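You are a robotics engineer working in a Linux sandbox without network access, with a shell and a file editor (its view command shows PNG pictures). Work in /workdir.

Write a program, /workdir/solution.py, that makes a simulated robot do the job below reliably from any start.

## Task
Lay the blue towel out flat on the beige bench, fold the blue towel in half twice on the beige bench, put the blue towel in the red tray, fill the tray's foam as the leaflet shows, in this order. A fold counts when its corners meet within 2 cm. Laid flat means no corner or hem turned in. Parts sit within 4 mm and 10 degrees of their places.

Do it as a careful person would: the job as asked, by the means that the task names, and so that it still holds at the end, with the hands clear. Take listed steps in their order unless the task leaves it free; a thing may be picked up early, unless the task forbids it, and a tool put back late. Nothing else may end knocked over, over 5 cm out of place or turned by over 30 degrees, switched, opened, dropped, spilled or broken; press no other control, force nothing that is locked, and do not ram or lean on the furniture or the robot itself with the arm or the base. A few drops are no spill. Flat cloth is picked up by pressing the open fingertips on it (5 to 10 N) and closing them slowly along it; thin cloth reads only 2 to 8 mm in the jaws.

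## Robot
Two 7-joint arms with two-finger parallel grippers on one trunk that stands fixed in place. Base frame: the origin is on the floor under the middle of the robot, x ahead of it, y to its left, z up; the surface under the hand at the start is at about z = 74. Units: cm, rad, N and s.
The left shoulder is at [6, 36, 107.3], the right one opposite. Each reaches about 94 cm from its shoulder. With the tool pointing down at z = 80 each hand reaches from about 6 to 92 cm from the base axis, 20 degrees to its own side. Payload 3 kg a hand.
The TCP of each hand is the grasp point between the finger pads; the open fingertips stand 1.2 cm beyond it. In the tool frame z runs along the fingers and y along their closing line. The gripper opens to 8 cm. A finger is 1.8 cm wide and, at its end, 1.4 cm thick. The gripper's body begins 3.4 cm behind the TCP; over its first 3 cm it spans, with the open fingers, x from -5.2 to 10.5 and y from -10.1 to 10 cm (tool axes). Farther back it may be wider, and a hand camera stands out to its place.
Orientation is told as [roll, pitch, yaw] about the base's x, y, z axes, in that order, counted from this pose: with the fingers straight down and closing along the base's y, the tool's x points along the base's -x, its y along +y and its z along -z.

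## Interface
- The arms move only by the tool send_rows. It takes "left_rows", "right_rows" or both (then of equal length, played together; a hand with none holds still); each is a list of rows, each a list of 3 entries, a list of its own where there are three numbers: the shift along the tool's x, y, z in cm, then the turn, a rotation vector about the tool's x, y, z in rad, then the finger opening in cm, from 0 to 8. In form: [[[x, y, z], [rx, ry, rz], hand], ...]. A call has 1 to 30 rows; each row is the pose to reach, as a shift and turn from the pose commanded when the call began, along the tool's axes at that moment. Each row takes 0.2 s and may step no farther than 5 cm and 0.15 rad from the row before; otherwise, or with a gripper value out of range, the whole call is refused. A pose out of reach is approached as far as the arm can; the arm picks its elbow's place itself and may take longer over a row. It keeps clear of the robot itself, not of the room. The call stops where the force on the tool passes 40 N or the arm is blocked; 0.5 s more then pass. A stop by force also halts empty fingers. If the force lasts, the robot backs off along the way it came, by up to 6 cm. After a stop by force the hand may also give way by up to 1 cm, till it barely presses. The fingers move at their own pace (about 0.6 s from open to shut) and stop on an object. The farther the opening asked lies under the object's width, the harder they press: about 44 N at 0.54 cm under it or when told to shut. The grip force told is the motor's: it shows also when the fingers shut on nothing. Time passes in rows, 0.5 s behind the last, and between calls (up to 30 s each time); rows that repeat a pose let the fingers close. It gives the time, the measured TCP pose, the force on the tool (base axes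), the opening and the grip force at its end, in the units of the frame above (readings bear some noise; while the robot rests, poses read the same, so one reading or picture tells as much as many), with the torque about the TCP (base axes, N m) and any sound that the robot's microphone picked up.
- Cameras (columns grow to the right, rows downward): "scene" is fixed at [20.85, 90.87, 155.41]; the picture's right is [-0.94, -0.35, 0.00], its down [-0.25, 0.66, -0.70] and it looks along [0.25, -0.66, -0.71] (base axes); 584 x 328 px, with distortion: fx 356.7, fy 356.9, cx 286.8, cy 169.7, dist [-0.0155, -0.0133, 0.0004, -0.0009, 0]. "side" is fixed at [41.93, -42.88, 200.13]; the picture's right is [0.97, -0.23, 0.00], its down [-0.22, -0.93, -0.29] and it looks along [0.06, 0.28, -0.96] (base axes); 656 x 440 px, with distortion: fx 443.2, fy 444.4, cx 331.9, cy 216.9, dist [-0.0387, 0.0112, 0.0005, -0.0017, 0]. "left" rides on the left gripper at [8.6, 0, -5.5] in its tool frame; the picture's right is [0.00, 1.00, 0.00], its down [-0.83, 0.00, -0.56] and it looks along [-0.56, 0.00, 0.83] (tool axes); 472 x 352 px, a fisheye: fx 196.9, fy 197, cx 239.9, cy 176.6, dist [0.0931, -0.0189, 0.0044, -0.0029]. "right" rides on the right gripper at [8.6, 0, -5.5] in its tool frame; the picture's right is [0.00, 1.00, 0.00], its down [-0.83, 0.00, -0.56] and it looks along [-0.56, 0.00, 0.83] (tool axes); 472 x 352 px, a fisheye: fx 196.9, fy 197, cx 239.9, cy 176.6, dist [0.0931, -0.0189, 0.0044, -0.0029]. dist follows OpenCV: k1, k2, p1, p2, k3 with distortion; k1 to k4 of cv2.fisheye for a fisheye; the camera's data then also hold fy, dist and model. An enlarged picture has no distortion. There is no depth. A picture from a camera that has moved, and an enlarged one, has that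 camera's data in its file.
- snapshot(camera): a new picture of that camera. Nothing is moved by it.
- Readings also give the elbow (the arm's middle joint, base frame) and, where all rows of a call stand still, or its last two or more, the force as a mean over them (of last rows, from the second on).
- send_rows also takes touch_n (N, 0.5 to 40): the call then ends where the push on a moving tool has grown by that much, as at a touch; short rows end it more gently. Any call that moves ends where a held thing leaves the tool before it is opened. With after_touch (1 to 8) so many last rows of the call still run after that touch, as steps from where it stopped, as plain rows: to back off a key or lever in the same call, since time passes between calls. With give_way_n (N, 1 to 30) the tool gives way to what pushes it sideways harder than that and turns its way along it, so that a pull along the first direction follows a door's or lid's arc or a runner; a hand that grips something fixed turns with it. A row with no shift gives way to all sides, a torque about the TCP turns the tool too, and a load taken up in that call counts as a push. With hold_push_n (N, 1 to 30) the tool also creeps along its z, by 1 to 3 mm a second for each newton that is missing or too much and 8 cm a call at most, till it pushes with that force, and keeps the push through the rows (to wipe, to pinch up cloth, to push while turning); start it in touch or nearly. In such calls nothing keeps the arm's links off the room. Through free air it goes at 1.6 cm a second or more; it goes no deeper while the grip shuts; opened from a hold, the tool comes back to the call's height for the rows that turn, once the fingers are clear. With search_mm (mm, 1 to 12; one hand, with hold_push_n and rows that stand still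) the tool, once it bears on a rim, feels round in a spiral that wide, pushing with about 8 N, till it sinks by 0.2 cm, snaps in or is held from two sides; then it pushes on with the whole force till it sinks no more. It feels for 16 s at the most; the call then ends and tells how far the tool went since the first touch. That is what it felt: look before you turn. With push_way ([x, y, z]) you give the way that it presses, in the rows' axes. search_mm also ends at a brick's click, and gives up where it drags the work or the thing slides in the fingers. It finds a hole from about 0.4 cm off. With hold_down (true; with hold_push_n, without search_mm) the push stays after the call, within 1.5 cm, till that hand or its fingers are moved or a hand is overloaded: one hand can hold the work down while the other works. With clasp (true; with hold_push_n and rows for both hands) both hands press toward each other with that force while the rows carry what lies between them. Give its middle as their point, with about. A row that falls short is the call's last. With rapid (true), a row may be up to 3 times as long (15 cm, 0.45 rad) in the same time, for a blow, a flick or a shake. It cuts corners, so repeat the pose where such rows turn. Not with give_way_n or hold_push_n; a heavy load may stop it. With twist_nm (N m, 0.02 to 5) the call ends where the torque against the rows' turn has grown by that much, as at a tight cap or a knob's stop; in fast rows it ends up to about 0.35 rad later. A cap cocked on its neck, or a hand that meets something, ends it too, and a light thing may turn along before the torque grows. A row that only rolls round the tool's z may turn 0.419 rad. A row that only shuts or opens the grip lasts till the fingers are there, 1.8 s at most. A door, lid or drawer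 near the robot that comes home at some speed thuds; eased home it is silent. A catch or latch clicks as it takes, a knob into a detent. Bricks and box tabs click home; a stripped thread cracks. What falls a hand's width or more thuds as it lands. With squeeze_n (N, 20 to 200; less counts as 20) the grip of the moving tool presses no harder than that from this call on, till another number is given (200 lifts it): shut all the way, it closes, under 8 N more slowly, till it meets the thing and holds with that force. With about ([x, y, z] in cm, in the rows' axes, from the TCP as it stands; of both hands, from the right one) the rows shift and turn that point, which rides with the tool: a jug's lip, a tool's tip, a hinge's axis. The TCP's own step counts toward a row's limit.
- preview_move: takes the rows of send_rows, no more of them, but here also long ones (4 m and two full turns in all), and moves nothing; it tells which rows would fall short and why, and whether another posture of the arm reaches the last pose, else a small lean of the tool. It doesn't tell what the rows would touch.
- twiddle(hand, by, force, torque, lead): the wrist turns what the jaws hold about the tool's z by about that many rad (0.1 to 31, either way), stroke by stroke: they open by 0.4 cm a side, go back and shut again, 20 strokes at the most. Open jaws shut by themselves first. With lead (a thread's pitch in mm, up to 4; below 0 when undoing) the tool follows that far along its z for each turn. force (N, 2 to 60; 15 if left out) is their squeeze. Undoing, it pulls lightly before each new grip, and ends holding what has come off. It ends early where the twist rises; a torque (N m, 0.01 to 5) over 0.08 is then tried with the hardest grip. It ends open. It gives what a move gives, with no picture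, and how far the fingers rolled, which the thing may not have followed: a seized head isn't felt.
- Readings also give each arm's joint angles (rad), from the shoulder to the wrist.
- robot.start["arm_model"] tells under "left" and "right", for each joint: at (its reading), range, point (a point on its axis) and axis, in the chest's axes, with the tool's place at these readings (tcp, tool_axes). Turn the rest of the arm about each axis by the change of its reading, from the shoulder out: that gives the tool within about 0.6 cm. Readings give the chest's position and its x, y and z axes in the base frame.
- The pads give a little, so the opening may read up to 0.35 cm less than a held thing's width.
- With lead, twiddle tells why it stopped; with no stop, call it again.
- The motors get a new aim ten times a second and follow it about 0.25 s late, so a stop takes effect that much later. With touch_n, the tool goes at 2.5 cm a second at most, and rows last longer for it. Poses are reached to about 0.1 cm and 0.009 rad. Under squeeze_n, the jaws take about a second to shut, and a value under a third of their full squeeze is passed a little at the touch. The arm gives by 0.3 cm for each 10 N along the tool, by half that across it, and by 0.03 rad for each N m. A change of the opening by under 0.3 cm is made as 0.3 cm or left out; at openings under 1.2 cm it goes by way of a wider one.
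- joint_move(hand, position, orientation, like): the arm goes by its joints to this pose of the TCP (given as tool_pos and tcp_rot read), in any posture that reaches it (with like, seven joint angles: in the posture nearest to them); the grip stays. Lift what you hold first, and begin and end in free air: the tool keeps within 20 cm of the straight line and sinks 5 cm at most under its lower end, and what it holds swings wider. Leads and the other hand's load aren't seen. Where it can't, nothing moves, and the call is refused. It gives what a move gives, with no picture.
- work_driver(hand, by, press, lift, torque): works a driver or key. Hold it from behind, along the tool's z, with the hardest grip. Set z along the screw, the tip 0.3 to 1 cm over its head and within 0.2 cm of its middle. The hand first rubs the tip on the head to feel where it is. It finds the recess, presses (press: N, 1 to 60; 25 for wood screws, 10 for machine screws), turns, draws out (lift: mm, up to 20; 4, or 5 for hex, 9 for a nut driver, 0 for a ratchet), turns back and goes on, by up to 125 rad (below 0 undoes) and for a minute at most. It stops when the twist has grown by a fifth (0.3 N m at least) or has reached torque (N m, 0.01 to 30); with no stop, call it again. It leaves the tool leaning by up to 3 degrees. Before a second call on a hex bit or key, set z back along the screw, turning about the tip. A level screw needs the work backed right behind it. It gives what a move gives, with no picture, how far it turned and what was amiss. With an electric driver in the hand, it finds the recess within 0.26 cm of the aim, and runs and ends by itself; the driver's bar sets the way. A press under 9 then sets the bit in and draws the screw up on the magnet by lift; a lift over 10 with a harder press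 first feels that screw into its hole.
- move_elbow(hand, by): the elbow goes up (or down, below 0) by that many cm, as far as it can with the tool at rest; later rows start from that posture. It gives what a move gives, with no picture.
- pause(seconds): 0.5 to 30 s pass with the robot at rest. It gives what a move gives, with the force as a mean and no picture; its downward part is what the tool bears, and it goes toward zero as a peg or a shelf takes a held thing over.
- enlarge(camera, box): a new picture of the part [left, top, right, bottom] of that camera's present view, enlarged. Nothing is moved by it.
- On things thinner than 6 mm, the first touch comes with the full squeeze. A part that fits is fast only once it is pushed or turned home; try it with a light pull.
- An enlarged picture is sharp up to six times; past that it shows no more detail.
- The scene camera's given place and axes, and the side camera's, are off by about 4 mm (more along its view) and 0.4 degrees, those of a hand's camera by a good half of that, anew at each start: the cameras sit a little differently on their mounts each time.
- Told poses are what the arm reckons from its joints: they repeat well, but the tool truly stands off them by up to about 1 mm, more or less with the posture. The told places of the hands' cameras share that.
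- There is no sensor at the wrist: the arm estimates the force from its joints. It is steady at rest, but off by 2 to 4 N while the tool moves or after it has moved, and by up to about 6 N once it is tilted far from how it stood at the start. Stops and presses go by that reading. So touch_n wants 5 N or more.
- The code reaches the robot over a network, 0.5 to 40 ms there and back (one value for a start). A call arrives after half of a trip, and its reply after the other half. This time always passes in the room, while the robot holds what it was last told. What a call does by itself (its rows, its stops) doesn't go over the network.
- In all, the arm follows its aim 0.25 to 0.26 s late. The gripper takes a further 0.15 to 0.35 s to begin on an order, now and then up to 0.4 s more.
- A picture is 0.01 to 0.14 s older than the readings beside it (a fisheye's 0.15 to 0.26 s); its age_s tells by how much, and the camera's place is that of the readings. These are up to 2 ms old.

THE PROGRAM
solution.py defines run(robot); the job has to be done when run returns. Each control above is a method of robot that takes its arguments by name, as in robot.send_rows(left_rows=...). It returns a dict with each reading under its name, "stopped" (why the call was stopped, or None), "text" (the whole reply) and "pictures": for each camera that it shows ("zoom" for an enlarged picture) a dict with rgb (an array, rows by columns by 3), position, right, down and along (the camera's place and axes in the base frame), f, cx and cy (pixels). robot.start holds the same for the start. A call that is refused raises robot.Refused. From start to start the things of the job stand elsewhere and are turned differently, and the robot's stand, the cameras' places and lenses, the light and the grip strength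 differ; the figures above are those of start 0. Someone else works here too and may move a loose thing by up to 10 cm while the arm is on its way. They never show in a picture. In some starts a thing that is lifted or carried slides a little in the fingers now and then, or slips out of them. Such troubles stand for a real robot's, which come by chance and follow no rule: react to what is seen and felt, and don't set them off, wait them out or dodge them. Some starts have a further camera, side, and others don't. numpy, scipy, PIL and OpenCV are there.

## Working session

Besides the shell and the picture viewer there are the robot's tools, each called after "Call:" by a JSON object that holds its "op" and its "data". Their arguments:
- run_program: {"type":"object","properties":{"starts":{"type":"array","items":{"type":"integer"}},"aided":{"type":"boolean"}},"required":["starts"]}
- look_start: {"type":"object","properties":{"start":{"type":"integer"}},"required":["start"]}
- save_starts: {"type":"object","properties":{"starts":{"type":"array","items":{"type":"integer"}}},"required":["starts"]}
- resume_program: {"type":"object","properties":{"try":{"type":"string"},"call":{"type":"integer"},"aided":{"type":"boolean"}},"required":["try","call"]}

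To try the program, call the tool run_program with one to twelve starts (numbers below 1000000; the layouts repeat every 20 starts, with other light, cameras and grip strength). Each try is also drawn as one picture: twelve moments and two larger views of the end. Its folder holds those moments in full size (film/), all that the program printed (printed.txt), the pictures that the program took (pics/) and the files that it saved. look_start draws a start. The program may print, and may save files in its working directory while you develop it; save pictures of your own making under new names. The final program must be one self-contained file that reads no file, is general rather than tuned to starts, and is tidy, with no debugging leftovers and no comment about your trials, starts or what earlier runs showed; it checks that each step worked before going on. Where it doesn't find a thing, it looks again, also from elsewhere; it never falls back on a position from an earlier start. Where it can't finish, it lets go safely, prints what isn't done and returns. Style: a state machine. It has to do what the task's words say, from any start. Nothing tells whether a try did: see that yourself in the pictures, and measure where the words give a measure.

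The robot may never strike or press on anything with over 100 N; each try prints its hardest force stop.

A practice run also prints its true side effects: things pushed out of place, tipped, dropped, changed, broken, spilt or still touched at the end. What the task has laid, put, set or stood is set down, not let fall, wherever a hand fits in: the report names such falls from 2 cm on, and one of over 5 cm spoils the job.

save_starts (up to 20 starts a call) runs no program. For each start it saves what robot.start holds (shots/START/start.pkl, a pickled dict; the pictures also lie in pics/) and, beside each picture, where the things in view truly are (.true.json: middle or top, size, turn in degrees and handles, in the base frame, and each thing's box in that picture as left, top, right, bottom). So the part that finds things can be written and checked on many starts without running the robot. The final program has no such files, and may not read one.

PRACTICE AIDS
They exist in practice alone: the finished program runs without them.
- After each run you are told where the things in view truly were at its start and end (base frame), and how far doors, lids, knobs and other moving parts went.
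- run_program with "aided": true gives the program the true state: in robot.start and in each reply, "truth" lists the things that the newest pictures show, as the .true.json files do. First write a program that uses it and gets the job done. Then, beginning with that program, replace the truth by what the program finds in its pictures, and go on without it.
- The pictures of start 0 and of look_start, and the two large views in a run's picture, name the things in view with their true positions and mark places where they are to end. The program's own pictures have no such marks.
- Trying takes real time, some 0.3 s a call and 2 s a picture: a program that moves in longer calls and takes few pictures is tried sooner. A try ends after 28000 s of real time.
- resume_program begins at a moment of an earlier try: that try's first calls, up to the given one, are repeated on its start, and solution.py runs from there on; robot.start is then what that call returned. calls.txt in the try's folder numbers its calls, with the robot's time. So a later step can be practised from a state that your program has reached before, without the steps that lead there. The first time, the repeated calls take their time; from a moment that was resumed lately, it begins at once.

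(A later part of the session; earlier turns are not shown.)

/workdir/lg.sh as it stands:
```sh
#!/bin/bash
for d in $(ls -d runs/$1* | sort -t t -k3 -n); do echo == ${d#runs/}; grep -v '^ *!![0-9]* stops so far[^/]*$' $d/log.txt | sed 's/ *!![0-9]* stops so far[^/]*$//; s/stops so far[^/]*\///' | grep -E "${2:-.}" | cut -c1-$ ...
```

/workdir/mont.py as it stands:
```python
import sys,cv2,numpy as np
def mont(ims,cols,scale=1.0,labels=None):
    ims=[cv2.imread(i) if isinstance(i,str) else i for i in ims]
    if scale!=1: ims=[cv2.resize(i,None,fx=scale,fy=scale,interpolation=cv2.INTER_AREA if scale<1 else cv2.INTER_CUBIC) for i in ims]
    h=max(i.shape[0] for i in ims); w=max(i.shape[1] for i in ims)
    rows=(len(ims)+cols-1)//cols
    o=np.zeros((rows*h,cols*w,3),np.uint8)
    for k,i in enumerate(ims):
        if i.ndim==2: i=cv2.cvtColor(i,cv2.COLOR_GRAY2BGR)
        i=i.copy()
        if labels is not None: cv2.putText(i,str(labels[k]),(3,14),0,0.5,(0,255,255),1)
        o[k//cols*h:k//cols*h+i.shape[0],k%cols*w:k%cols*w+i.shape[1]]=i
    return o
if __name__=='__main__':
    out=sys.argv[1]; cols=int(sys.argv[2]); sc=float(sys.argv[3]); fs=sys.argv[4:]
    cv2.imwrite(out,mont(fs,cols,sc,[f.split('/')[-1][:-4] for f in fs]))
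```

Call:
{"op": "run_program", "data": {"starts": [221,224,225,227,229,230], "aided": true}}

```text
start 221: the program ran to its end; ended at 300 s after 169 calls; force stops 0; side effects: none; picture: runs/073_start221/film.png
truly, at the start (base frame, cm): blue towel middle [62.0, 3.3, 75.8], its own corners [[64.2, 6.8, 74.1], [72.8, 3.4, 75.8], [69.5, -7.5, 74.1], [48.6, 8.6, 74.1]], 34% lying open; beige bench top [59.7, 3.0, 74.0], turned -90.0 degrees; red tray top [63.0, -29.0, 74.4], turned -90.0 degrees; grease tin middle [46.9, 33.7, 75.8], turned 107.0 degrees; oil bottle middle [42.2, 18.0, 78.3], turned 103.0 degrees; threadlock bottle middle [58.0, 27.6, 77.5], turned 133.0 degrees; bit case middle [41.3, 51.6, 76.1], turned -82.0 degrees; earplug case middle [40.9, 25.0, 76.0], turned -16.0 degrees; air coupling middle [65.9, 10.8, 76.1], turned -74.0 degrees; red tray middle [56.5, -29.0, 75.5], turned -90.0 degrees; leaflet middle [76.6, 40.8, 88.3], turned -91.0 degrees
truly, at the end (base frame, cm): blue towel middle [46.8, -8.5, 74.8], its own corners [[42.3, -17.4, 75.3], [43.0, -18.4, 74.1], [42.6, -18.7, 74.2], [41.9, -18.2, 75.2]], 23% lying open; beige bench top [59.7, 3.0, 74.0], turned -90.0 degrees; red tray top [61.9, -38.4, 74.4], turned -92.0 degrees; grease tin middle [46.9, 33.7, 75.8], turned 107.0 degrees; oil bottle middle [57.6, 41.1, 78.3], turned -98.0 degrees; threadlock bottle middle [58.0, 27.6, 77.5], turned 133.0 degrees; bit case middle [41.3, 51.6, 76.1], turned -82.0 degrees; earplug case middle [50.0, 55.7, 76.0], turned 0.0 degrees; air coupling middle [59.7, 53.9, 76.1], turned 45.0 degrees; red tray middle [55.4, -38.1, 75.5], turned -92.0 degrees; leaflet middle [76.6, 40.8, 88.3], turned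 -91.0 degrees

start 224: the program ran to its end; ended at 275 s after 148 calls; force stops 0; side effects: none; picture: runs/073_start224/film.png
truly, at the start (base frame, cm): blue towel middle [71.4, 5.6, 76.0], its own corners [[73.8, 6.3, 74.1], [79.7, -1.6, 75.3], [75.1, -6.2, 75.9], [62.4, 13.8, 77.1]], 29% lying open; beige bench top [69.8, 3.0, 74.0], turned -90.0 degrees; red tray top [73.0, -29.0, 74.4], turned -90.0 degrees; grease tin middle [65.1, 15.6, 75.8], turned -90.0 degrees; oil bottle middle [50.9, 31.8, 78.3], turned -137.0 degrees; threadlock bottle middle [57.0, 46.1, 77.5], turned 121.0 degrees; bit case middle [68.8, 24.3, 76.1], turned -10.0 degrees; earplug case middle [69.6, 30.0, 76.0], turned -17.0 degrees; air coupling middle [62.7, 37.2, 76.1], turned 115.0 degrees; red tray middle [66.5, -29.0, 75.5], turned -90.0 degrees; leaflet middle [86.0, 40.6, 88.3], turned -89.0 degrees
truly, at the end (base frame, cm): blue towel middle [69.3, 1.0, 74.4], its own corners [[73.2, -8.8, 74.9], [72.7, -9.9, 74.1], [72.8, -10.0, 74.3], [73.1, -9.4, 74.8]], 27% lying open; beige bench top [69.8, 3.0, 74.0], turned -90.0 degrees; red tray top [73.0, -36.0, 74.4], turned -90.0 degrees; grease tin middle [64.3, 53.4, 75.8], turned -176.0 degrees; oil bottle middle [50.9, 31.8, 78.3], turned -137.0 degrees; threadlock bottle middle [57.0, 46.1, 77.5], turned 121.0 degrees; bit case middle [69.3, 45.4, 76.1], turned 180.0 degrees; earplug case middle [69.6, 30.0, 76.0], turned -17.0 degrees; air coupling middle [62.7, 37.2, 76.1], turned 115.0 degrees; leaflet middle [86.0, 40.6, 88.3], turned -89.0 degrees

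start 225: the program ran to its end; ended at 304 s after 176 calls; force stops 0; side effects: none; picture: runs/073_start225/film.png
truly, at the start (base frame, cm): blue towel middle [55.8, -2.3, 76.1], its own corners [[59.2, -0.7, 74.1], [63.4, -9.7, 74.6], [55.9, -14.5, 74.1], [49.2, 9.0, 74.1]], 32% lying open; beige bench top [54.7, -2.0, 74.0], turned -90.0 degrees; red tray top [58.0, -34.0, 74.4], turned -90.0 degrees; grease tin middle [56.5, 39.7, 75.8], turned -161.0 degrees; oil bottle middle [50.9, 11.7, 78.3], turned 170.0 degrees; threadlock bottle middle [56.5, 15.8, 77.5], turned -7.0 degrees; bit case middle [41.1, 40.7, 76.1], turned 52.0 degrees; earplug case middle [44.5, 31.6, 76.0], turned -50.0 degrees; air coupling middle [34.5, 11.9, 76.1], turned -16.0 degrees; leaflet middle [70.4, 35.9, 88.3], turned -93.0 degrees; red tray middle [51.5, -34.0, 75.5], turned -90.0 degrees
truly, at the end (base frame, cm): blue towel middle [43.4, -3.2, 75.3], its own corners [[41.5, -12.2, 74.8], [45.6, -11.5, 74.1], [43.7, -12.8, 74.1], [43.4, -13.4, 74.9]], 20% lying open; beige bench top [54.7, -2.0, 74.0], turned -90.0 degrees; red tray top [58.1, -40.9, 74.4], turned -90.0 degrees; grease tin middle [56.5, 39.7, 75.8], turned -161.0 degrees; oil bottle middle [50.6, 51.9, 78.3], turned 157.0 degrees; threadlock bottle middle [52.9, 24.7, 77.5], turned -34.0 degrees; bit case middle [41.1, 40.7, 76.1], turned 52.0 degrees; earplug case middle [44.5, 31.6, 76.0], turned -50.0 degrees; air coupling middle [40.9, 22.7, 76.1], turned 14.0 degrees; leaflet middle [70.4, 35.9, 88.3], turned -93.0 degrees

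start 227: the program ran to its end; ended at 285 s after 161 calls; force stops 1, the hardest at 40 N; side effects: none; picture: runs/073_start227/film.png
truly, at the start (base frame, cm): blue towel middle [58.8, -5.0, 75.8], its own corners [[62.5, -4.6, 74.1], [67.1, -12.5, 75.4], [58.8, -17.3, 74.3], [51.8, 5.4, 74.1]], 32% lying open; beige bench top [59.7, -2.0, 74.0], turned -90.0 degrees; red tray top [63.0, -34.0, 74.4], turned -90.0 degrees; grease tin middle [49.9, 43.0, 75.8], turned 33.0 degrees; oil bottle middle [51.8, 16.9, 78.3], turned 7.0 degrees; threadlock bottle middle [54.1, 24.4, 77.5], turned 53.0 degrees; bit case middle [46.1, 10.9, 76.1], turned 75.0 degrees; earplug case middle [64.0, 15.6, 76.0], turned -155.0 degrees; air coupling middle [54.2, 9.3, 76.1], turned 110.0 degrees; leaflet middle [76.3, 35.8, 88.3], turned -90.0 degrees; red tray middle [56.5, -34.0, 75.5], turned -90.0 degrees
truly, at the end (base frame, cm): blue towel middle [47.6, -5.8, 75.1], its own corners [[47.0, -14.3, 75.1], [50.1, -14.4, 74.1], [48.4, -15.7, 74.1], [48.7, -15.4, 75.7]], 20% lying open; beige bench top [59.7, -2.0, 74.0], turned -90.0 degrees; red tray top [63.0, -40.5, 74.4], turned -90.0 degrees; grease tin middle [49.9, 43.0, 75.8], turned 33.0 degrees; oil bottle middle [40.8, 22.9, 78.3], turned 10.0 degrees; threadlock bottle middle [54.1, 24.4, 77.5], turned 53.0 degrees; bit case middle [56.9, 33.9, 76.1], turned 0.0 degrees; earplug case middle [59.9, 44.0, 76.0], turned 180.0 degrees; air coupling middle [42.9, 35.9, 76.1], turned 50.0 degrees; leaflet middle [76.3, 35.8, 88.3], turned -90.0 degrees

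start 229: the program ran to its end; ended at 40 s after 42 calls; force stops 0; side effects: none; picture: runs/073_start229/film.png
truly, at the start (base frame, cm): blue towel middle [56.9, -1.5, 75.9], its own corners [[58.7, 1.9, 74.1], [67.2, -2.4, 74.2], [65.4, -10.9, 74.1], [44.0, 2.2, 74.1]], 34% lying open; beige bench top [59.7, -2.0, 74.0], turned -90.0 degrees; red tray top [63.0, -34.0, 74.4], turned -90.0 degrees; grease tin middle [57.8, 25.6, 75.8], turned -157.0 degrees; oil bottle middle [48.3, 29.6, 78.3], turned -91.0 degrees; threadlock bottle middle [42.2, 29.5, 77.5], turned 86.0 degrees; bit case middle [46.3, 21.5, 76.1], turned 142.0 degrees; earplug case middle [57.9, 42.5, 76.0], turned -165.0 degrees; air coupling middle [57.5, 14.8, 76.1], turned -167.0 degrees; leaflet middle [76.4, 36.5, 88.3], turned -90.0 degrees; red tray middle [56.5, -34.0, 75.5], turned -90.0 degrees
truly, at the end (base frame, cm): blue towel middle [56.9, -1.5, 75.9], its own corners [[58.7, 1.9, 74.1], [67.2, -2.4, 74.2], [65.4, -10.9, 74.1], [44.0, 2.2, 74.1]], 34% lying open; beige bench top [59.7, -2.0, 74.0], turned -90.0 degrees; red tray top [63.0, -34.0, 74.4], turned -90.0 degrees; grease tin middle [57.8, 25.6, 75.8], turned -157.0 degrees; oil bottle middle [48.3, 29.6, 78.3], turned -91.0 degrees; threadlock bottle middle [42.2, 29.5, 77.5], turned 86.0 degrees; bit case middle [46.3, 21.5, 76.1], turned 142.0 degrees; earplug case middle [57.9, 42.5, 76.0], turned -165.0 degrees; air coupling middle [57.5, 14.8, 76.1], turned -167.0 degrees; red tray middle [56.5, -34.0, 75.5], turned -90.0 degrees; leaflet middle [76.4, 36.5, 88.3], turned -90.0 degrees

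start 230: the program ran to its end; ended at 251 s after 141 calls; force stops 0; side effects: none; picture: runs/073_start230/film.png
truly, at the start (base frame, cm): blue towel middle [62.6, -7.1, 75.8], its own corners [[65.7, -6.0, 74.1], [69.7, -16.0, 75.9], [61.3, -21.1, 74.1], [57.3, 2.1, 74.1]], 33% lying open; beige bench top [59.7, -2.0, 74.0], turned -90.0 degrees; red tray top [63.0, -34.0, 74.4], turned -90.0 degrees; grease tin middle [61.6, 17.4, 75.8], turned 83.0 degrees; oil bottle middle [43.5, 39.9, 78.3], turned -13.0 degrees; threadlock bottle middle [55.3, 16.6, 77.5], turned 59.0 degrees; bit case middle [47.2, 30.5, 76.1], turned -4.0 degrees; earplug case middle [59.7, 24.6, 76.0], turned 114.0 degrees; air coupling middle [37.8, 43.7, 76.1], turned -85.0 degrees; leaflet middle [75.8, 32.1, 88.3], turned -90.0 degrees; red tray middle [56.5, -34.0, 75.5], turned -90.0 degrees
truly, at the end (base frame, cm): blue towel middle [47.7, -6.7, 75.1], its own corners [[46.7, -16.5, 74.8], [51.6, -15.6, 74.1], [49.4, -16.6, 74.1], [48.8, -17.0, 75.3]], 20% lying open; beige bench top [59.7, -2.0, 74.0], turned -90.0 degrees; red tray top [62.9, -40.5, 74.4], turned -90.0 degrees; grease tin middle [59.4, 35.2, 75.8], turned 108.0 degrees; oil bottle middle [43.5, 39.9, 78.3], turned -13.0 degrees; threadlock bottle middle [40.5, 23.2, 77.5], turned 60.0 degrees; bit case middle [47.2, 30.5, 76.1], turned -4.0 degrees; earplug case middle [59.7, 24.6, 76.0], turned 114.0 degrees; air coupling middle [37.8, 43.7, 76.1], turned -85.0 degrees; leaflet middle [75.8, 32.1, 88.3], turned -90.0 degrees
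```

```bash
cd /workdir; for d in runs/073_*; do echo "== $d"; grep -v '!!.*stops so far' $d/log.txt | awk '/>> fold_twice/{f=1} f' | grep -vE 'pinned|narrow|shut|down|open|arc|seen|corner' | cut -c1-150 | head -24; done; cat runs/073_start229/log.txt | cut -c1-200; cat pick.py
```

```text
== runs/073_start221
>> fold_twice @116 t225
  jut 1.75 edge -0.97
  !!122 stopped in row 11 (right hand): the held thing left the tool
  !!123 stopped in row 2 (left hand): the held thing left the tool
 lifted [0.18, 0.26]
[lifted] #130 t244/746 (1.7 7.7 4.7) (28.2 -2.7 0.1) (28.2 -3.1 0.2) (1.4 6.7 4.7) 0.45 top 4.9 meet 1.0
[look2] #140 t262/839 (28.5 -1.3 1.0) (28.2 -2.7 0.1) (28.2 -3.1 0.3) (28.4 -2.7 1.2) 0.27 top 1.8 MEET 1.8
   neat True [17.05 17.07] area 291 fill 1.001 gap 0.4 groove 2.7 0.5 c [23.25 -4.46] -0.34
>> turn_out @140 t262
  ledge 7.0 [ 4.9 20.   0.7  0.6  7.2]
[behind] #143 t266/847 (28.5 -1.3 1.0) (28.2 -2.7 0.1) (28.2 -3.1 0.3) (28.4 -2.7 1.2) 0.27 top 1.8 MEET 1.8
[half] #146 t274/903 (9.6 -5.5 1.1) (9.4 -6.0 0.1) (8.9 -6.0 0.2) (8.6 -5.7 1.3) 0.22 top 3.8 MEET 1.0
[pushed] #148 t279/940 (7.8 -0.3 1.1) (8.4 -1.2 0.1) (8.0 -1.5 0.2) (7.4 -1.0 1.2) 0.19 top 5.0 MEET 1.2
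[look2] #154 t284/960 (7.6 -0.3 1.3) (8.2 -1.2 0.1) (7.9 -1.5 0.2) (7.2 -1.0 1.2) 0.25 top 2.4 MEET 1.2
   neat True [16.28 16.84] area 274 fill 0.999 gap 0.6 groove 0.0 0.0 c [11.71 -2.92] 0.37
>> turn_out @154 t284
[behind] #157 t288/966 (7.6 -0.3 1.3) (8.2 -1.2 0.1) (7.9 -1.5 0.2) (7.2 -1.0 1.2) 0.25 top 2.4 MEET 1.2
[half] #159 t290/977 (7.6 -0.3 1.3) (8.2 -1.2 0.1) (7.9 -1.5 0.2) (7.2 -1.1 1.2) 0.22 top 4.1 MEET 1.2
[pushed] #161 t292/991 (6.2 0.1 1.3) (7.0 -0.9 0.1) (6.6 -1.1 0.2) (6.0 -0.6 1.2) 0.19 top 4.4 MEET 1.2
[look2] #165 t296/1008 (6.2 0.1 1.3) (7.0 -0.9 0.1) (6.6 -1.2 0.2) (5.9 -0.7 1.2) 0.23 top 3.3 MEET 1.3
   neat False [15.12 16.89] area 254 fill 0.996 gap 1.4 groove 0.2 0.0 c [10.52 -2.98] 0.31
Setback in 'turn_out': the folded towel was disturbed
Giving up on 'tidy'.
Not done: put it in the tray; fill the foam; put the tray back
== runs/073_start224
>> fold_twice @120 t227
  jut 2.16 edge -0.63
  !!126 stopped in row 12 (left hand): the held thing left the tool
 lifted [0.18, 0.26]
[lifted] #133 t252/811 (1.8 21.3 4.7) (26.8 7.6 0.1) (26.8 7.5 0.3) (1.6 21.1 4.8) 0.46 top 4.9 meet 0.2
[look2] #143 t270/908 (27.2 8.7 0.9) (26.8 7.6 0.1) (26.8 7.5 0.3) (27.1 8.1 0.8) 0.27 top 1.7 MEET 1.3
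   neat True [16.8  17.01] area 285 fill 0.997 gap 0.5 groove 0.5 0.1 c [23.35  6.63] -0.48
>> turn_out @143 t270
  ledge 2.0 [ 6.  12.7  5.7  5.5  2.8]
  !!144 right hand: row 5 (row 5: the arm is stretched; short by 1.3 cm and 0.105 rad)
Setback in 'turn_out': a move was cut short
Giving up on 'tidy'.
Not done: put it in the tray; fill the foam; put the tray back
[end] #148 t275/916 (27.2 8.7 0.9) (26.8 7.6 0.1) (26.8 7.5 0.3) (27.1 8.1 0.8) 0.27 top 1.7 MEET 1.3
END tray [ 0. -7.] 0.0 oil 75.33/-0.50/0 gre 83.10/-0.50/0 bit 81.52/-0.50/-90 thr 82.59/-0.50/0 air 80.78/-0.50/0 ear 58.91/-0.50/-17
== runs/073_start225
>> fold_twice @134 t238
  jut 1.93 edge -0.83
  !!140 stopped in row 10 (left hand): the held thing left the tool
 lifted [0.18, 0.28]
[lifted] #147 t258/755 (1.8 15.6 4.8) (28.4 5.2 0.1) (27.2 4.1 0.1) (1.8 15.8 5.5) 0.45 top 5.5 meet 1.6
[look2] #157 t278/853 (27.5 4.8 0.9) (28.4 5.1 0.1) (27.3 4.0 0.1) (28.4 3.8 0.8) 0.26 top 2.8 MEET 1.6
   neat True [16.98 17.15] area 292 fill 1.002 gap 0.6 groove 2.8 0.8 c [23.56  2.5 ] -0.39
>> turn_out @157 t278
  ledge 7.0 [ 3.  10.9 -0.1  6.4 13.2]
[behind] #160 t282/860 (27.5 4.8 0.9) (28.4 5.1 0.1) (27.3 4.0 0.1) (28.4 3.8 0.8) 0.26 top 2.8 MEET 1.6
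[half] #163 t290/905 (17.1 0.7 0.8) (19.8 0.3 0.1) (17.9 0.0 0.1) (17.9 -0.7 0.6) 0.19 top 4.6 MEET 2.6
[pushed] #165 t295/939 (10.5 10.5 1.5) (14.3 11.4 0.1) (12.8 9.8 0.1) (12.8 9.8 1.9) 0.18 top 4.7 MEET 3.9
[look2] #171 t300/959 (10.5 10.3 0.8) (14.6 11.0 0.1) (12.8 9.7 0.1) (12.4 9.1 0.9) 0.2 top 4.9 MEET 4.2
   neat False [13.24 16.2 ] area 217 fill 1.013 gap 2.2 groove 3.4 3.0 c [12.1   7.42] 0.55
Setback in 'turn_out': the folded towel was disturbed
Giving up on 'tidy'.
Not done: put it in the tray; fill the foam; put the tray back
[end] #175 t304/964 (10.5 10.3 0.8) (14.6 11.0 0.1) (12.8 9.7 0.1) (12.4 9.1 0.9) 0.2 top 4.9 MEET 4.2
END tray [ 0.1 -7. ] 0.0 oil 101.18/-0.50/0 gre 75.84/-0.50/0 bit 81.23/-0.50/-38 thr 67.82/-0.50/0 air 71.27/-0.50/0 ear 64.60/-0.50/40
== runs/073_start227
>> fold_twice @119 t217
  jut 1.45 edge -0.53
  !!125 stopped in row 10 (left hand): the held thing left the tool
 lifted [0.22, 0.28]
[lifted] #133 t240/730 (2.5 12.2 4.3) (29.0 2.3 0.1) (27.4 1.3 0.1) (2.5 13.0 5.3) 0.45 top 5.3 meet 1.8
[look2] #143 t258/822 (26.2 2.3 1.0) (29.0 2.3 0.1) (27.6 1.3 0.1) (27.9 1.7 1.6) 0.27 top 1.9 MEET 2.7
   neat True [17.12 16.93] area 289 fill 0.997 gap 0.6 groove 2.8 0.5 c [23.59 -0.02] -0.40
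>> turn_out @143 t258
  ledge 7.0 [ 5.1 10.2  0.7  3.3  6.7]
  !!145 stopped in row 4 (right hand):  limit at 40 N
[behind] #147 t264/831 (26.2 2.3 1.0) (29.0 2.3 0.1) (27.6 1.3 0.1) (27.9 1.7 1.6) 0.27 top 1.9 MEET 2.7
[half] #149 t270/870 (17.1 -0.8 1.1) (19.4 -2.2 0.1) (18.0 -2.6 0.1) (18.4 -2.4 1.6) 0.19 top 4.5 MEET 2.7
[pushed] #151 t275/902 (11.0 8.2 1.1) (14.0 8.5 0.1) (12.5 6.9 0.1) (12.8 7.2 1.8) 0.2 top 4.3 MEET 3.0
[look2] #157 t281/915 (11.0 8.2 1.1) (14.1 8.1 0.1) (12.4 6.8 0.1) (12.8 7.1 1.7) 0.2 top 4.2 MEET 3.1
   neat False [12.74 15.99] area 213 fill 1.044 gap 1.4 groove 5.5 3.4 c [11.1   4.98] 0.66
Setback in 'turn_out': the folded towel was disturbed
Giving up on 'tidy'.
Not done: put it in the tray; fill the foam; put the tray back
[end] #161 t285/920 (11.0 8.2 1.1) (14.1 8.1 0.1) (12.4 6.8 0.1) (12.8 7.1 1.7) 0.2 top 4.2 MEET 3.1
END tray [ 0.  -6.5] 0.0 oil 70.93/-0.50/0 gre 76.77/-0.50/0 bit 74.29/-0.50/-90 thr 66.29/-0.50/0 air 84.12/-0.50/0 ear 77.23/-0.50/0
== runs/073_start229
== runs/073_start230
>> fold_twice @101 t184
  jut 1.74 edge -0.77
  !!107 stopped in row 12 (right hand): the held thing left the tool
 lifted [0.25, 0.28]
[lifted] #114 t207/655 (1.8 11.8 4.7) (28.8 2.1 0.1) (27.3 1.0 0.1) (1.9 12.5 5.6) 0.45 top 5.6 meet 1.9
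[look2] #124 t226/756 (26.1 0.5 1.0) (28.8 2.1 0.1) (27.3 0.8 0.1) (27.6 0.4 1.7) 0.27 top 2.4 MEET 3.1
   neat True [16.8  17.08] area 289 fill 1.006 gap 0.3 groove 0.0 0.0 c [23.38 -0.94] -0.41
>> turn_out @124 t226
  ledge 7.0 [ 5.3 11.6  0.5  2.4  6.3]
[behind] #127 t231/763 (26.1 0.5 1.0) (28.8 2.1 0.1) (27.3 0.8 0.1) (27.6 0.4 1.7) 0.27 top 2.4 MEET 3.1
[half] #129 t237/802 (16.1 -2.6 0.9) (19.9 -3.0 0.1) (17.8 -3.0 0.1) (17.8 -3.6 1.5) 0.2 top 4.5 MEET 3.8
[pushed] #131 t242/834 (10.8 6.1 1.0) (15.8 7.0 0.1) (13.3 6.2 0.1) (12.9 6.0 1.7) 0.2 top 4.7 MEET 5.1
[look2] #137 t248/850 (10.8 6.0 0.8) (15.6 6.9 0.1) (13.4 5.9 0.1) (12.8 5.5 1.3) 0.2 top 4.6 MEET 5.0
   neat False [13.28 16.04] area 219 fill 1.027 gap 1.1 groove 2.8 0.5 c [10.93  3.54] 0.75
Setback in 'turn_out': the folded towel was disturbed
Giving up on 'tidy'.
Not done: put it in the tray; fill the foam; put the tray back
[end] #141 t251/856 (10.8 6.0 0.8) (15.6 6.9 0.1) (13.4 5.9 0.1) (12.8 5.5 1.3) 0.2 top 4.6 MEET 5.0
END tray [-0.1 -6.5] 0.0 oil 87.90/-0.50/0 gre 70.54/-0.50/0 bit 70.49/-0.50/86 thr 64.10/-0.50/0 air 92.37/-0.50/0 ear 58.06/-0.50/24
>> survey @0 t0
Setback in 'survey': the tray's rim is not in sight
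>> survey @14 t13
Setback in 'survey': the tray's rim is not in sight
>> survey @28 t26
Setback in 'survey': the tray's rim is not in sight
Giving up on 'survey'.
Not done: lay the towel flat; fold it twice; put it in the tray; fill the foam; put the tray back
[end] #42 t40/75 (22.8 24.4 0.1) (31.2 20.1 0.2) (29.5 11.6 0.1) (8.0 24.7 0.1) 0.34 top 5.5 
END tray [0. 0.] 0.0 oil 71.30/-0.50/0 gre 54.51/-0.50/0 bit 55.04/-0.50/52 thr 63.87/-0.50/0 air 56.94/-0.50/0 ear 69.04/-0.50/15
import glob,cv2,sys,re
from mont import mont
# pick.py cols size run:call,call ...   (pictures by call number)
cols,sz=map(int,sys.argv[1:3]); ims=[]
for a in sys.argv[3:]:
    d,cs=a.split(':'); dd=glob.glob(f'runs/{d}')[0]
    P=sorted(x for x in glob.glob(dd+'/pics/*_zoom.png'))
    C=[int(l.split()[0]) for l in open(dd+'/calls.log') if l.split()[1]=='enlarge']
    for c in cs.split(','):
        x=P[min(range(len(C)),key=lambda i:abs(C[i]-int(c)))]
        i=cv2.imread(x); k=sz/max(i.shape[:2]); i=cv2.resize(i,None,fx=k,fy=k,interpolation=cv2.INTER_AREA); cv2.putText(i,dd.split('start')[1]+':'+c,(3,14),0,.45,(0,255,255),1); ims.append(i)
cv2.imwrite('tmp/a.png',mont(ims,cols))
```

```bash
cd /workdir; ./lg.sh 073 'look1|pinned|narrow|shut|lifted\]|place|span|not ' 130; python pick.py 4 400 073_start221:143,146,148,154 073_start230:127,129,131,137 073_start227:147,149,151,157
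```

```text
== 073_start221
  span 27.0 [-1  0  1  1  5]
  place [6.6 2.6 2.6 2.5]
  span 31.3 [ 1 -1  2  3]
[look1] #116 t225/669 (-2.9 9.7 -0.7) (28.2 -2.8 0.1) (28.4 -3.0 0.2) (-2.8 8.6 -0.4) 0.52 top 1.5 meet 1.1
  press [(0.31, 8), (0.27, 8)][pinned] #121 t233/687 (-3.1 9.7 -0.1) (28.2 -2.8 0.1) (28.4 -3.0 0.2) (-2.8 8.5 -0.1) 0.52 top 1.4 
[narrow] #125 t240/723 (-1.8 9.0 1.5) (28.2 -2.7 0.1) (28.2 -3.0 0.2) (-2.0 8.2 0.6) 0.51 top 1.7 meet 0.9
[shut] #128 t242/737 (-1.2 8.6 2.1) (28.2 -2.7 0.1) (28.2 -3.1 0.2) (-1.4 7.6 2.1) 0.5 top 2.3 meet 1.0
[lifted] #130 t244/746 (1.7 7.7 4.7) (28.2 -2.7 0.1) (28.2 -3.1 0.2) (1.4 6.7 4.7) 0.45 top 4.9 meet 1.0
== 073_start224
  span 29.0 [ 0 -2 -1  0  2  1  9]
  place [ 9.4 10.8  2.   1.9]
  span 31.2 [2 1 1 8]
not -2.0707963267948966 left hand would fall short: row 6 (row 6: the arm would meet the other arm; short by 1.0 cm and 0.07 rad; 
[look1] #120 t227/691 (-2.9 23.6 -0.3) (26.8 7.6 0.1) (27.5 7.5 0.1) (-2.5 23.0 0.1) 0.53 top 0.9 meet 0.7
  press [(0.25, 9), (0.26, 7)][pinned] #125 t236/713 (-2.9 23.6 0.2) (26.8 7.6 0.1) (27.5 7.5 0.1) (-2.5 23.0 0.3) 0.53 top 0.6 me
[narrow] #128 t243/755 (-1.8 23.0 1.5) (26.8 7.6 0.1) (27.1 7.6 0.2) (-1.8 22.8 1.7) 0.51 top 1.7 meet 0.4
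[shut] #131 t250/799 (-0.9 22.6 2.3) (26.8 7.6 0.1) (26.8 7.5 0.3) (-0.9 22.4 2.4) 0.49 top 2.5 meet 0.2
[lifted] #133 t252/811 (1.8 21.3 4.7) (26.8 7.6 0.1) (26.8 7.5 0.3) (1.6 21.1 4.8) 0.46 top 4.9 meet 0.2
== 073_start225
Setback in 'clear': the oil bottle does not stand where it did
  span 30.0 [ 2  1  3  0 -1 -1  1  5]
  place [4.  2.3 9.6 2.2]
  span 31.8 [2 2 1 6]
[look1] #134 t238/673 (-3.0 17.3 -0.3) (28.5 5.2 0.1) (28.8 4.8 0.3) (-2.8 16.6 0.0) 0.52 top 1.3 meet 0.7
  press [(0.27, 10), (0.21, 7)][pinned] #139 t248/694 (-3.0 17.3 0.1) (28.5 5.2 0.1) (28.8 4.8 0.3) (-2.9 16.6 0.2) 0.52 top 1.2 m
[narrow] #142 t255/731 (-1.7 16.9 1.6) (28.4 5.2 0.1) (28.3 4.8 0.2) (-1.8 16.4 1.9) 0.51 top 1.9 meet 0.5
[shut] #145 t257/745 (-1.1 16.6 2.4) (28.4 5.2 0.1) (27.2 4.1 0.1) (-1.1 16.8 3.1) 0.5 top 3.1 meet 1.6
[lifted] #147 t258/755 (1.8 15.6 4.8) (28.4 5.2 0.1) (27.2 4.1 0.1) (1.8 15.8 5.5) 0.45 top 5.5 meet 1.6
== 073_start227
  span 28.0 [-2 -1  1 -2  0  9]
  place [6.7 2.8 2.6 2.4]
  span 31.4 [-1  0 -2  4]
[look1] #119 t217/620 (-2.5 14.0 -0.3) (29.0 2.3 0.1) (29.2 2.1 0.2) (-2.2 13.9 -0.1) 0.52 top 1.2 meet 0.3
  press [(0.27, 10), (0.21, 9)][pinned] #124 t225/639 (-2.6 14.0 0.1) (29.0 2.3 0.1) (29.2 2.1 0.2) (-2.4 13.6 0.2) 0.52 top 0.7 m
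[narrow] #127 t230/674 (-1.9 13.6 0.9) (29.0 2.3 0.1) (28.6 2.0 0.2) (-2.0 13.8 1.3) 0.51 top 1.7 meet 0.5
[shut] #130 t238/715 (-0.6 13.3 1.8) (29.0 2.3 0.1) (27.4 1.3 0.1) (-0.5 14.1 2.8) 0.49 top 2.8 meet 1.8
[lifted] #133 t240/730 (2.5 12.2 4.3) (29.0 2.3 0.1) (27.4 1.3 0.1) (2.5 13.0 5.3) 0.45 top 5.3 meet 1.8
== 073_start229
Setback in 'survey': the tray's rim is not in sight
Setback in 'survey': the tray's rim is not in sight
Setback in 'survey': the tray's rim is not in sight
== 073_start230
  span 29.0 [ 4  1  3  4  2  3 14]
  place [6.7 2.6 2.6 2.4]
  span 31.1 [ 0  1 -1  5]
[look1] #101 t184/553 (-2.8 13.6 -0.2) (29.0 2.2 0.1) (29.5 2.3 0.2) (-2.1 13.1 -0.1) 0.51 top 1.5 meet 0.9
  press [(0.29, 5), (0.21, 10)][pinned] #106 t192/573 (-2.8 13.6 0.2) (29.0 2.2 0.1) (29.3 2.3 0.2) (-2.1 13.1 0.2) 0.51 top 1.5 m
[narrow] #109 t199/612 (-1.7 13.2 1.7) (28.8 2.1 0.1) (27.8 1.4 0.1) (-1.8 13.5 2.3) 0.5 top 2.3 meet 1.2
[shut] #112 t205/645 (-0.9 12.9 2.2) (28.8 2.1 0.1) (27.3 1.0 0.1) (-0.8 13.7 3.1) 0.49 top 3.1 meet 1.9
[lifted] #114 t207/655 (1.8 11.8 4.7) (28.8 2.1 0.1) (27.3 1.0 0.1) (1.9 12.5 5.6) 0.45 top 5.6 meet 1.9
```

View /workdir/tmp/a.png

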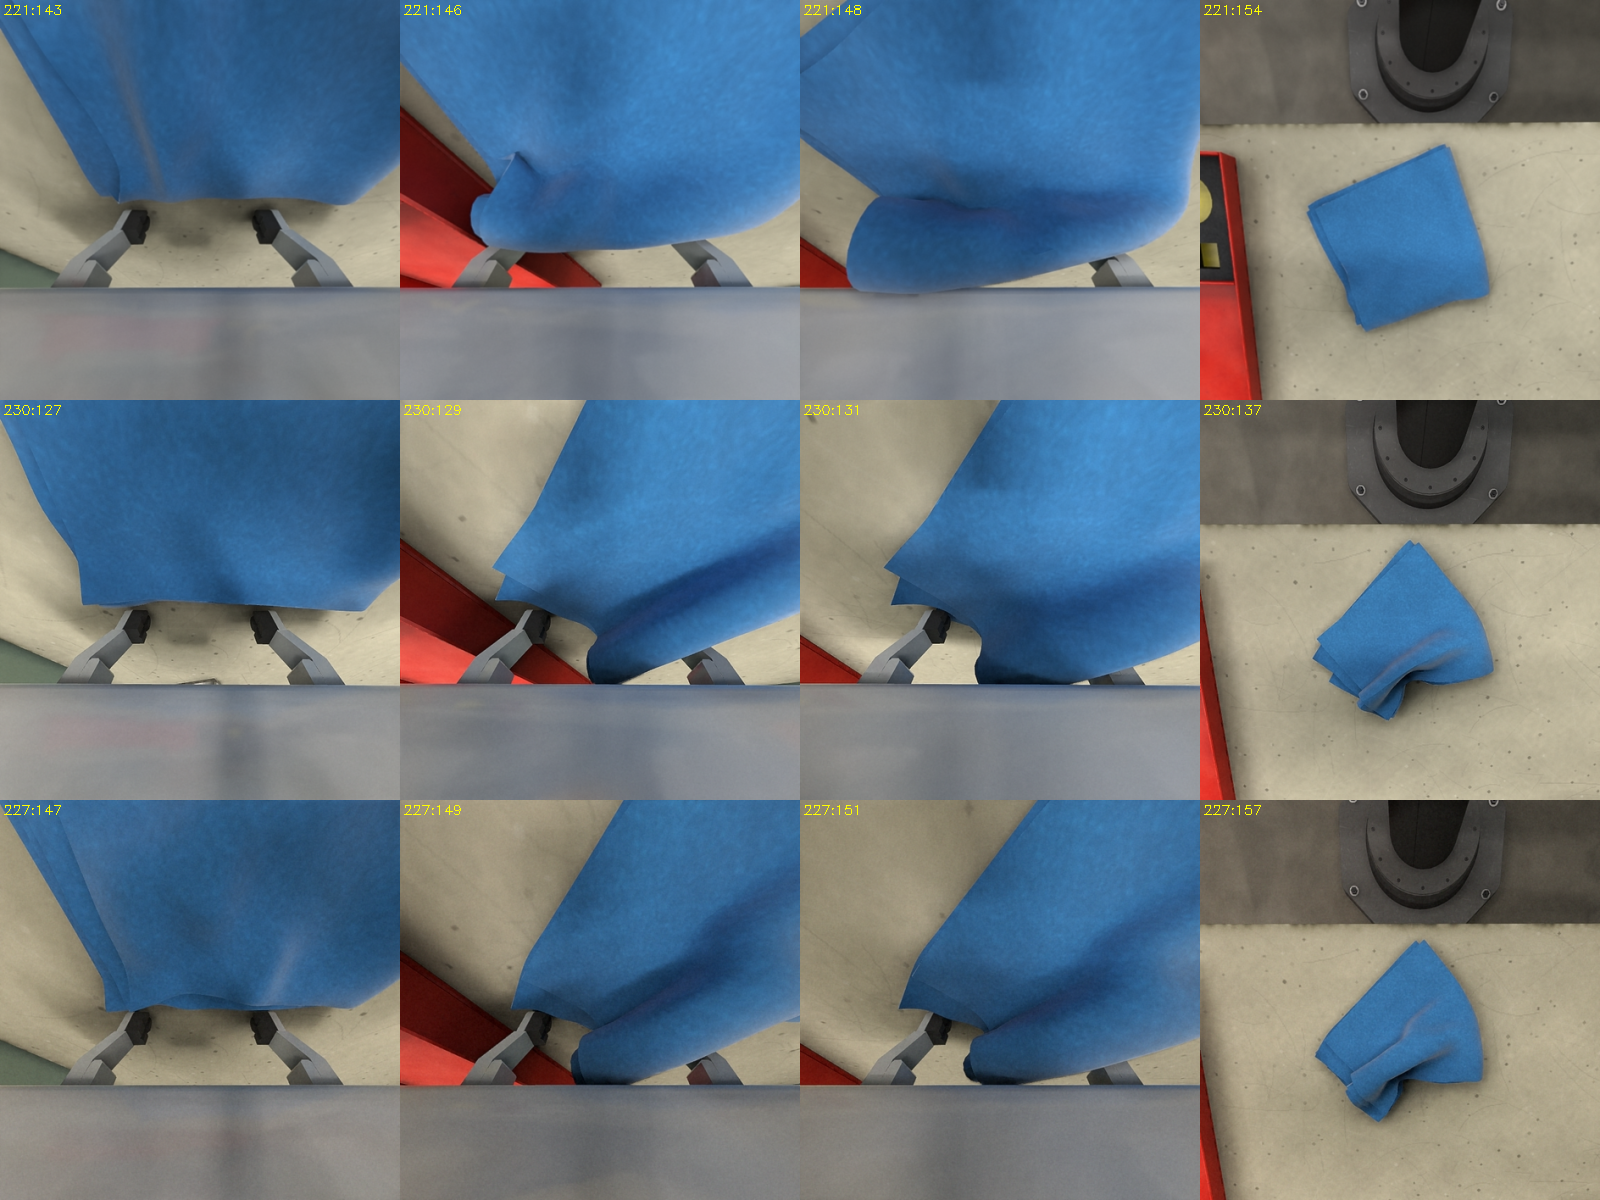

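```bash
cd /workdir; python pick.py 4 400 073_start224:125,128,131,133 073_start230:106,109,112,114 073_start227:124,127,130,133; sed -n '104,113p' runs/073_start230/calls.log | cut -c1-420
```

```text
104 send_rows  t190.2 |l1 [38.62,4.56,76.22] [0.05,-0.25,-1.93] w3.58 F[0.3,-1.3,0.2] q[-0.8,1.3,1.2,2.4,-1.7,0.8,-0.3] |r1 [34.12,-7.7,75.47] [-0.34,-0.25,1.25] w4.3 F[0.6,-4.0,0.8] q[-0.8,1.3,1.2,2.7,-2.3,1.2,0.9]
105 send_rows  t191.7 |l5 [38.6,4.54,75.59] [0.05,-0.25,-1.94] w3.58 F[-0.2,-0.1,5.3] q[-0.8,1.3,1.1,2.4,-1.7,0.8,-0.3] |r5 [34.17,-7.64,74.85] [-0.34,-0.25,1.25] w4.35 F[2.6,-2.8,10.4] q[-0.8,1.3,1.1,2.7,-2.3,1.2,0.9]
106 enlarge camera=right box=[110,100,370,270]
107 send_rows squeeze_n=200 t197.8 |l12 [39.6,4.22,75.65] [0.1,-0.25,-1.94] w1.27 F[-0.5,-1.8,1.5] q[-0.7,1.3,1.1,2.4,-1.7,0.8,-0.3] |r12 [35.38,-8.21,75.55] [-0.33,-0.25,1.24] w1.3 F[1.4,-6.4,5.2] q[-0.8,1.3,1.2,2.7,-2.2,1.2,0.8] !! stopped in row 12 (right hand): the held thing left the tool; the commanded pose is now the measured one
108 send_rows squeeze_n=200 t198.6 |l1 [39.61,4.21,75.63] [0.1,-0.25,-1.94] w1.28 F[-3.5,-0.1,9.1] q[-0.7,1.3,1.1,2.4,-1.7,0.8,-0.3] |r1 [35.35,-8.19,75.54] [-0.34,-0.25,1.26] w1.27 F[-0.1,-4.7,12.3] q[-0.8,1.3,1.2,2.7,-2.3,1.2,0.8]
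109 enlarge camera=right box=[110,100,370,270]
110 send_rows  t204.7 |l4 [40.12,3.97,75.9] [0.16,-0.25,-1.96] w0.49 F[0.2,-5.4,4.0] q[-0.7,1.3,1.1,2.4,-1.8,0.8,-0.2] |r4 [35.81,-8.27,75.97] [-0.34,-0.25,1.26] w0.35 F[-0.3,-1.7,8.8] q[-0.8,1.3,1.2,2.7,-2.3,1.2,0.8]
111 send_rows  t205.4 |l1 [40.12,3.97,75.9] [0.16,-0.25,-1.96] w0.49 F[0.2,-5.4,4.1] q[-0.7,1.3,1.1,2.4,-1.8,0.8,-0.2] |r1 [35.81,-8.27,75.97] [-0.34,-0.25,1.26] w0.35 F[-0.4,-1.7,8.9] q[-0.8,1.3,1.2,2.7,-2.3,1.2,0.8]
112 enlarge camera=right box=[110,100,370,270]
113 send_rows  t206.8 |l4 [42.72,3.0,78.45] [0.15,-0.24,-1.95] w0.25 F[1.8,-3.3,-0.4] q[-0.7,1.3,1.2,2.4,-1.7,0.8,-0.3] |r4 [38.49,-9.4,78.47] [-0.34,-0.25,1.26] w0.28 F[2.7,-2.2,0.6] q[-0.9,1.3,1.2,2.7,-2.2,1.1,0.7]
```

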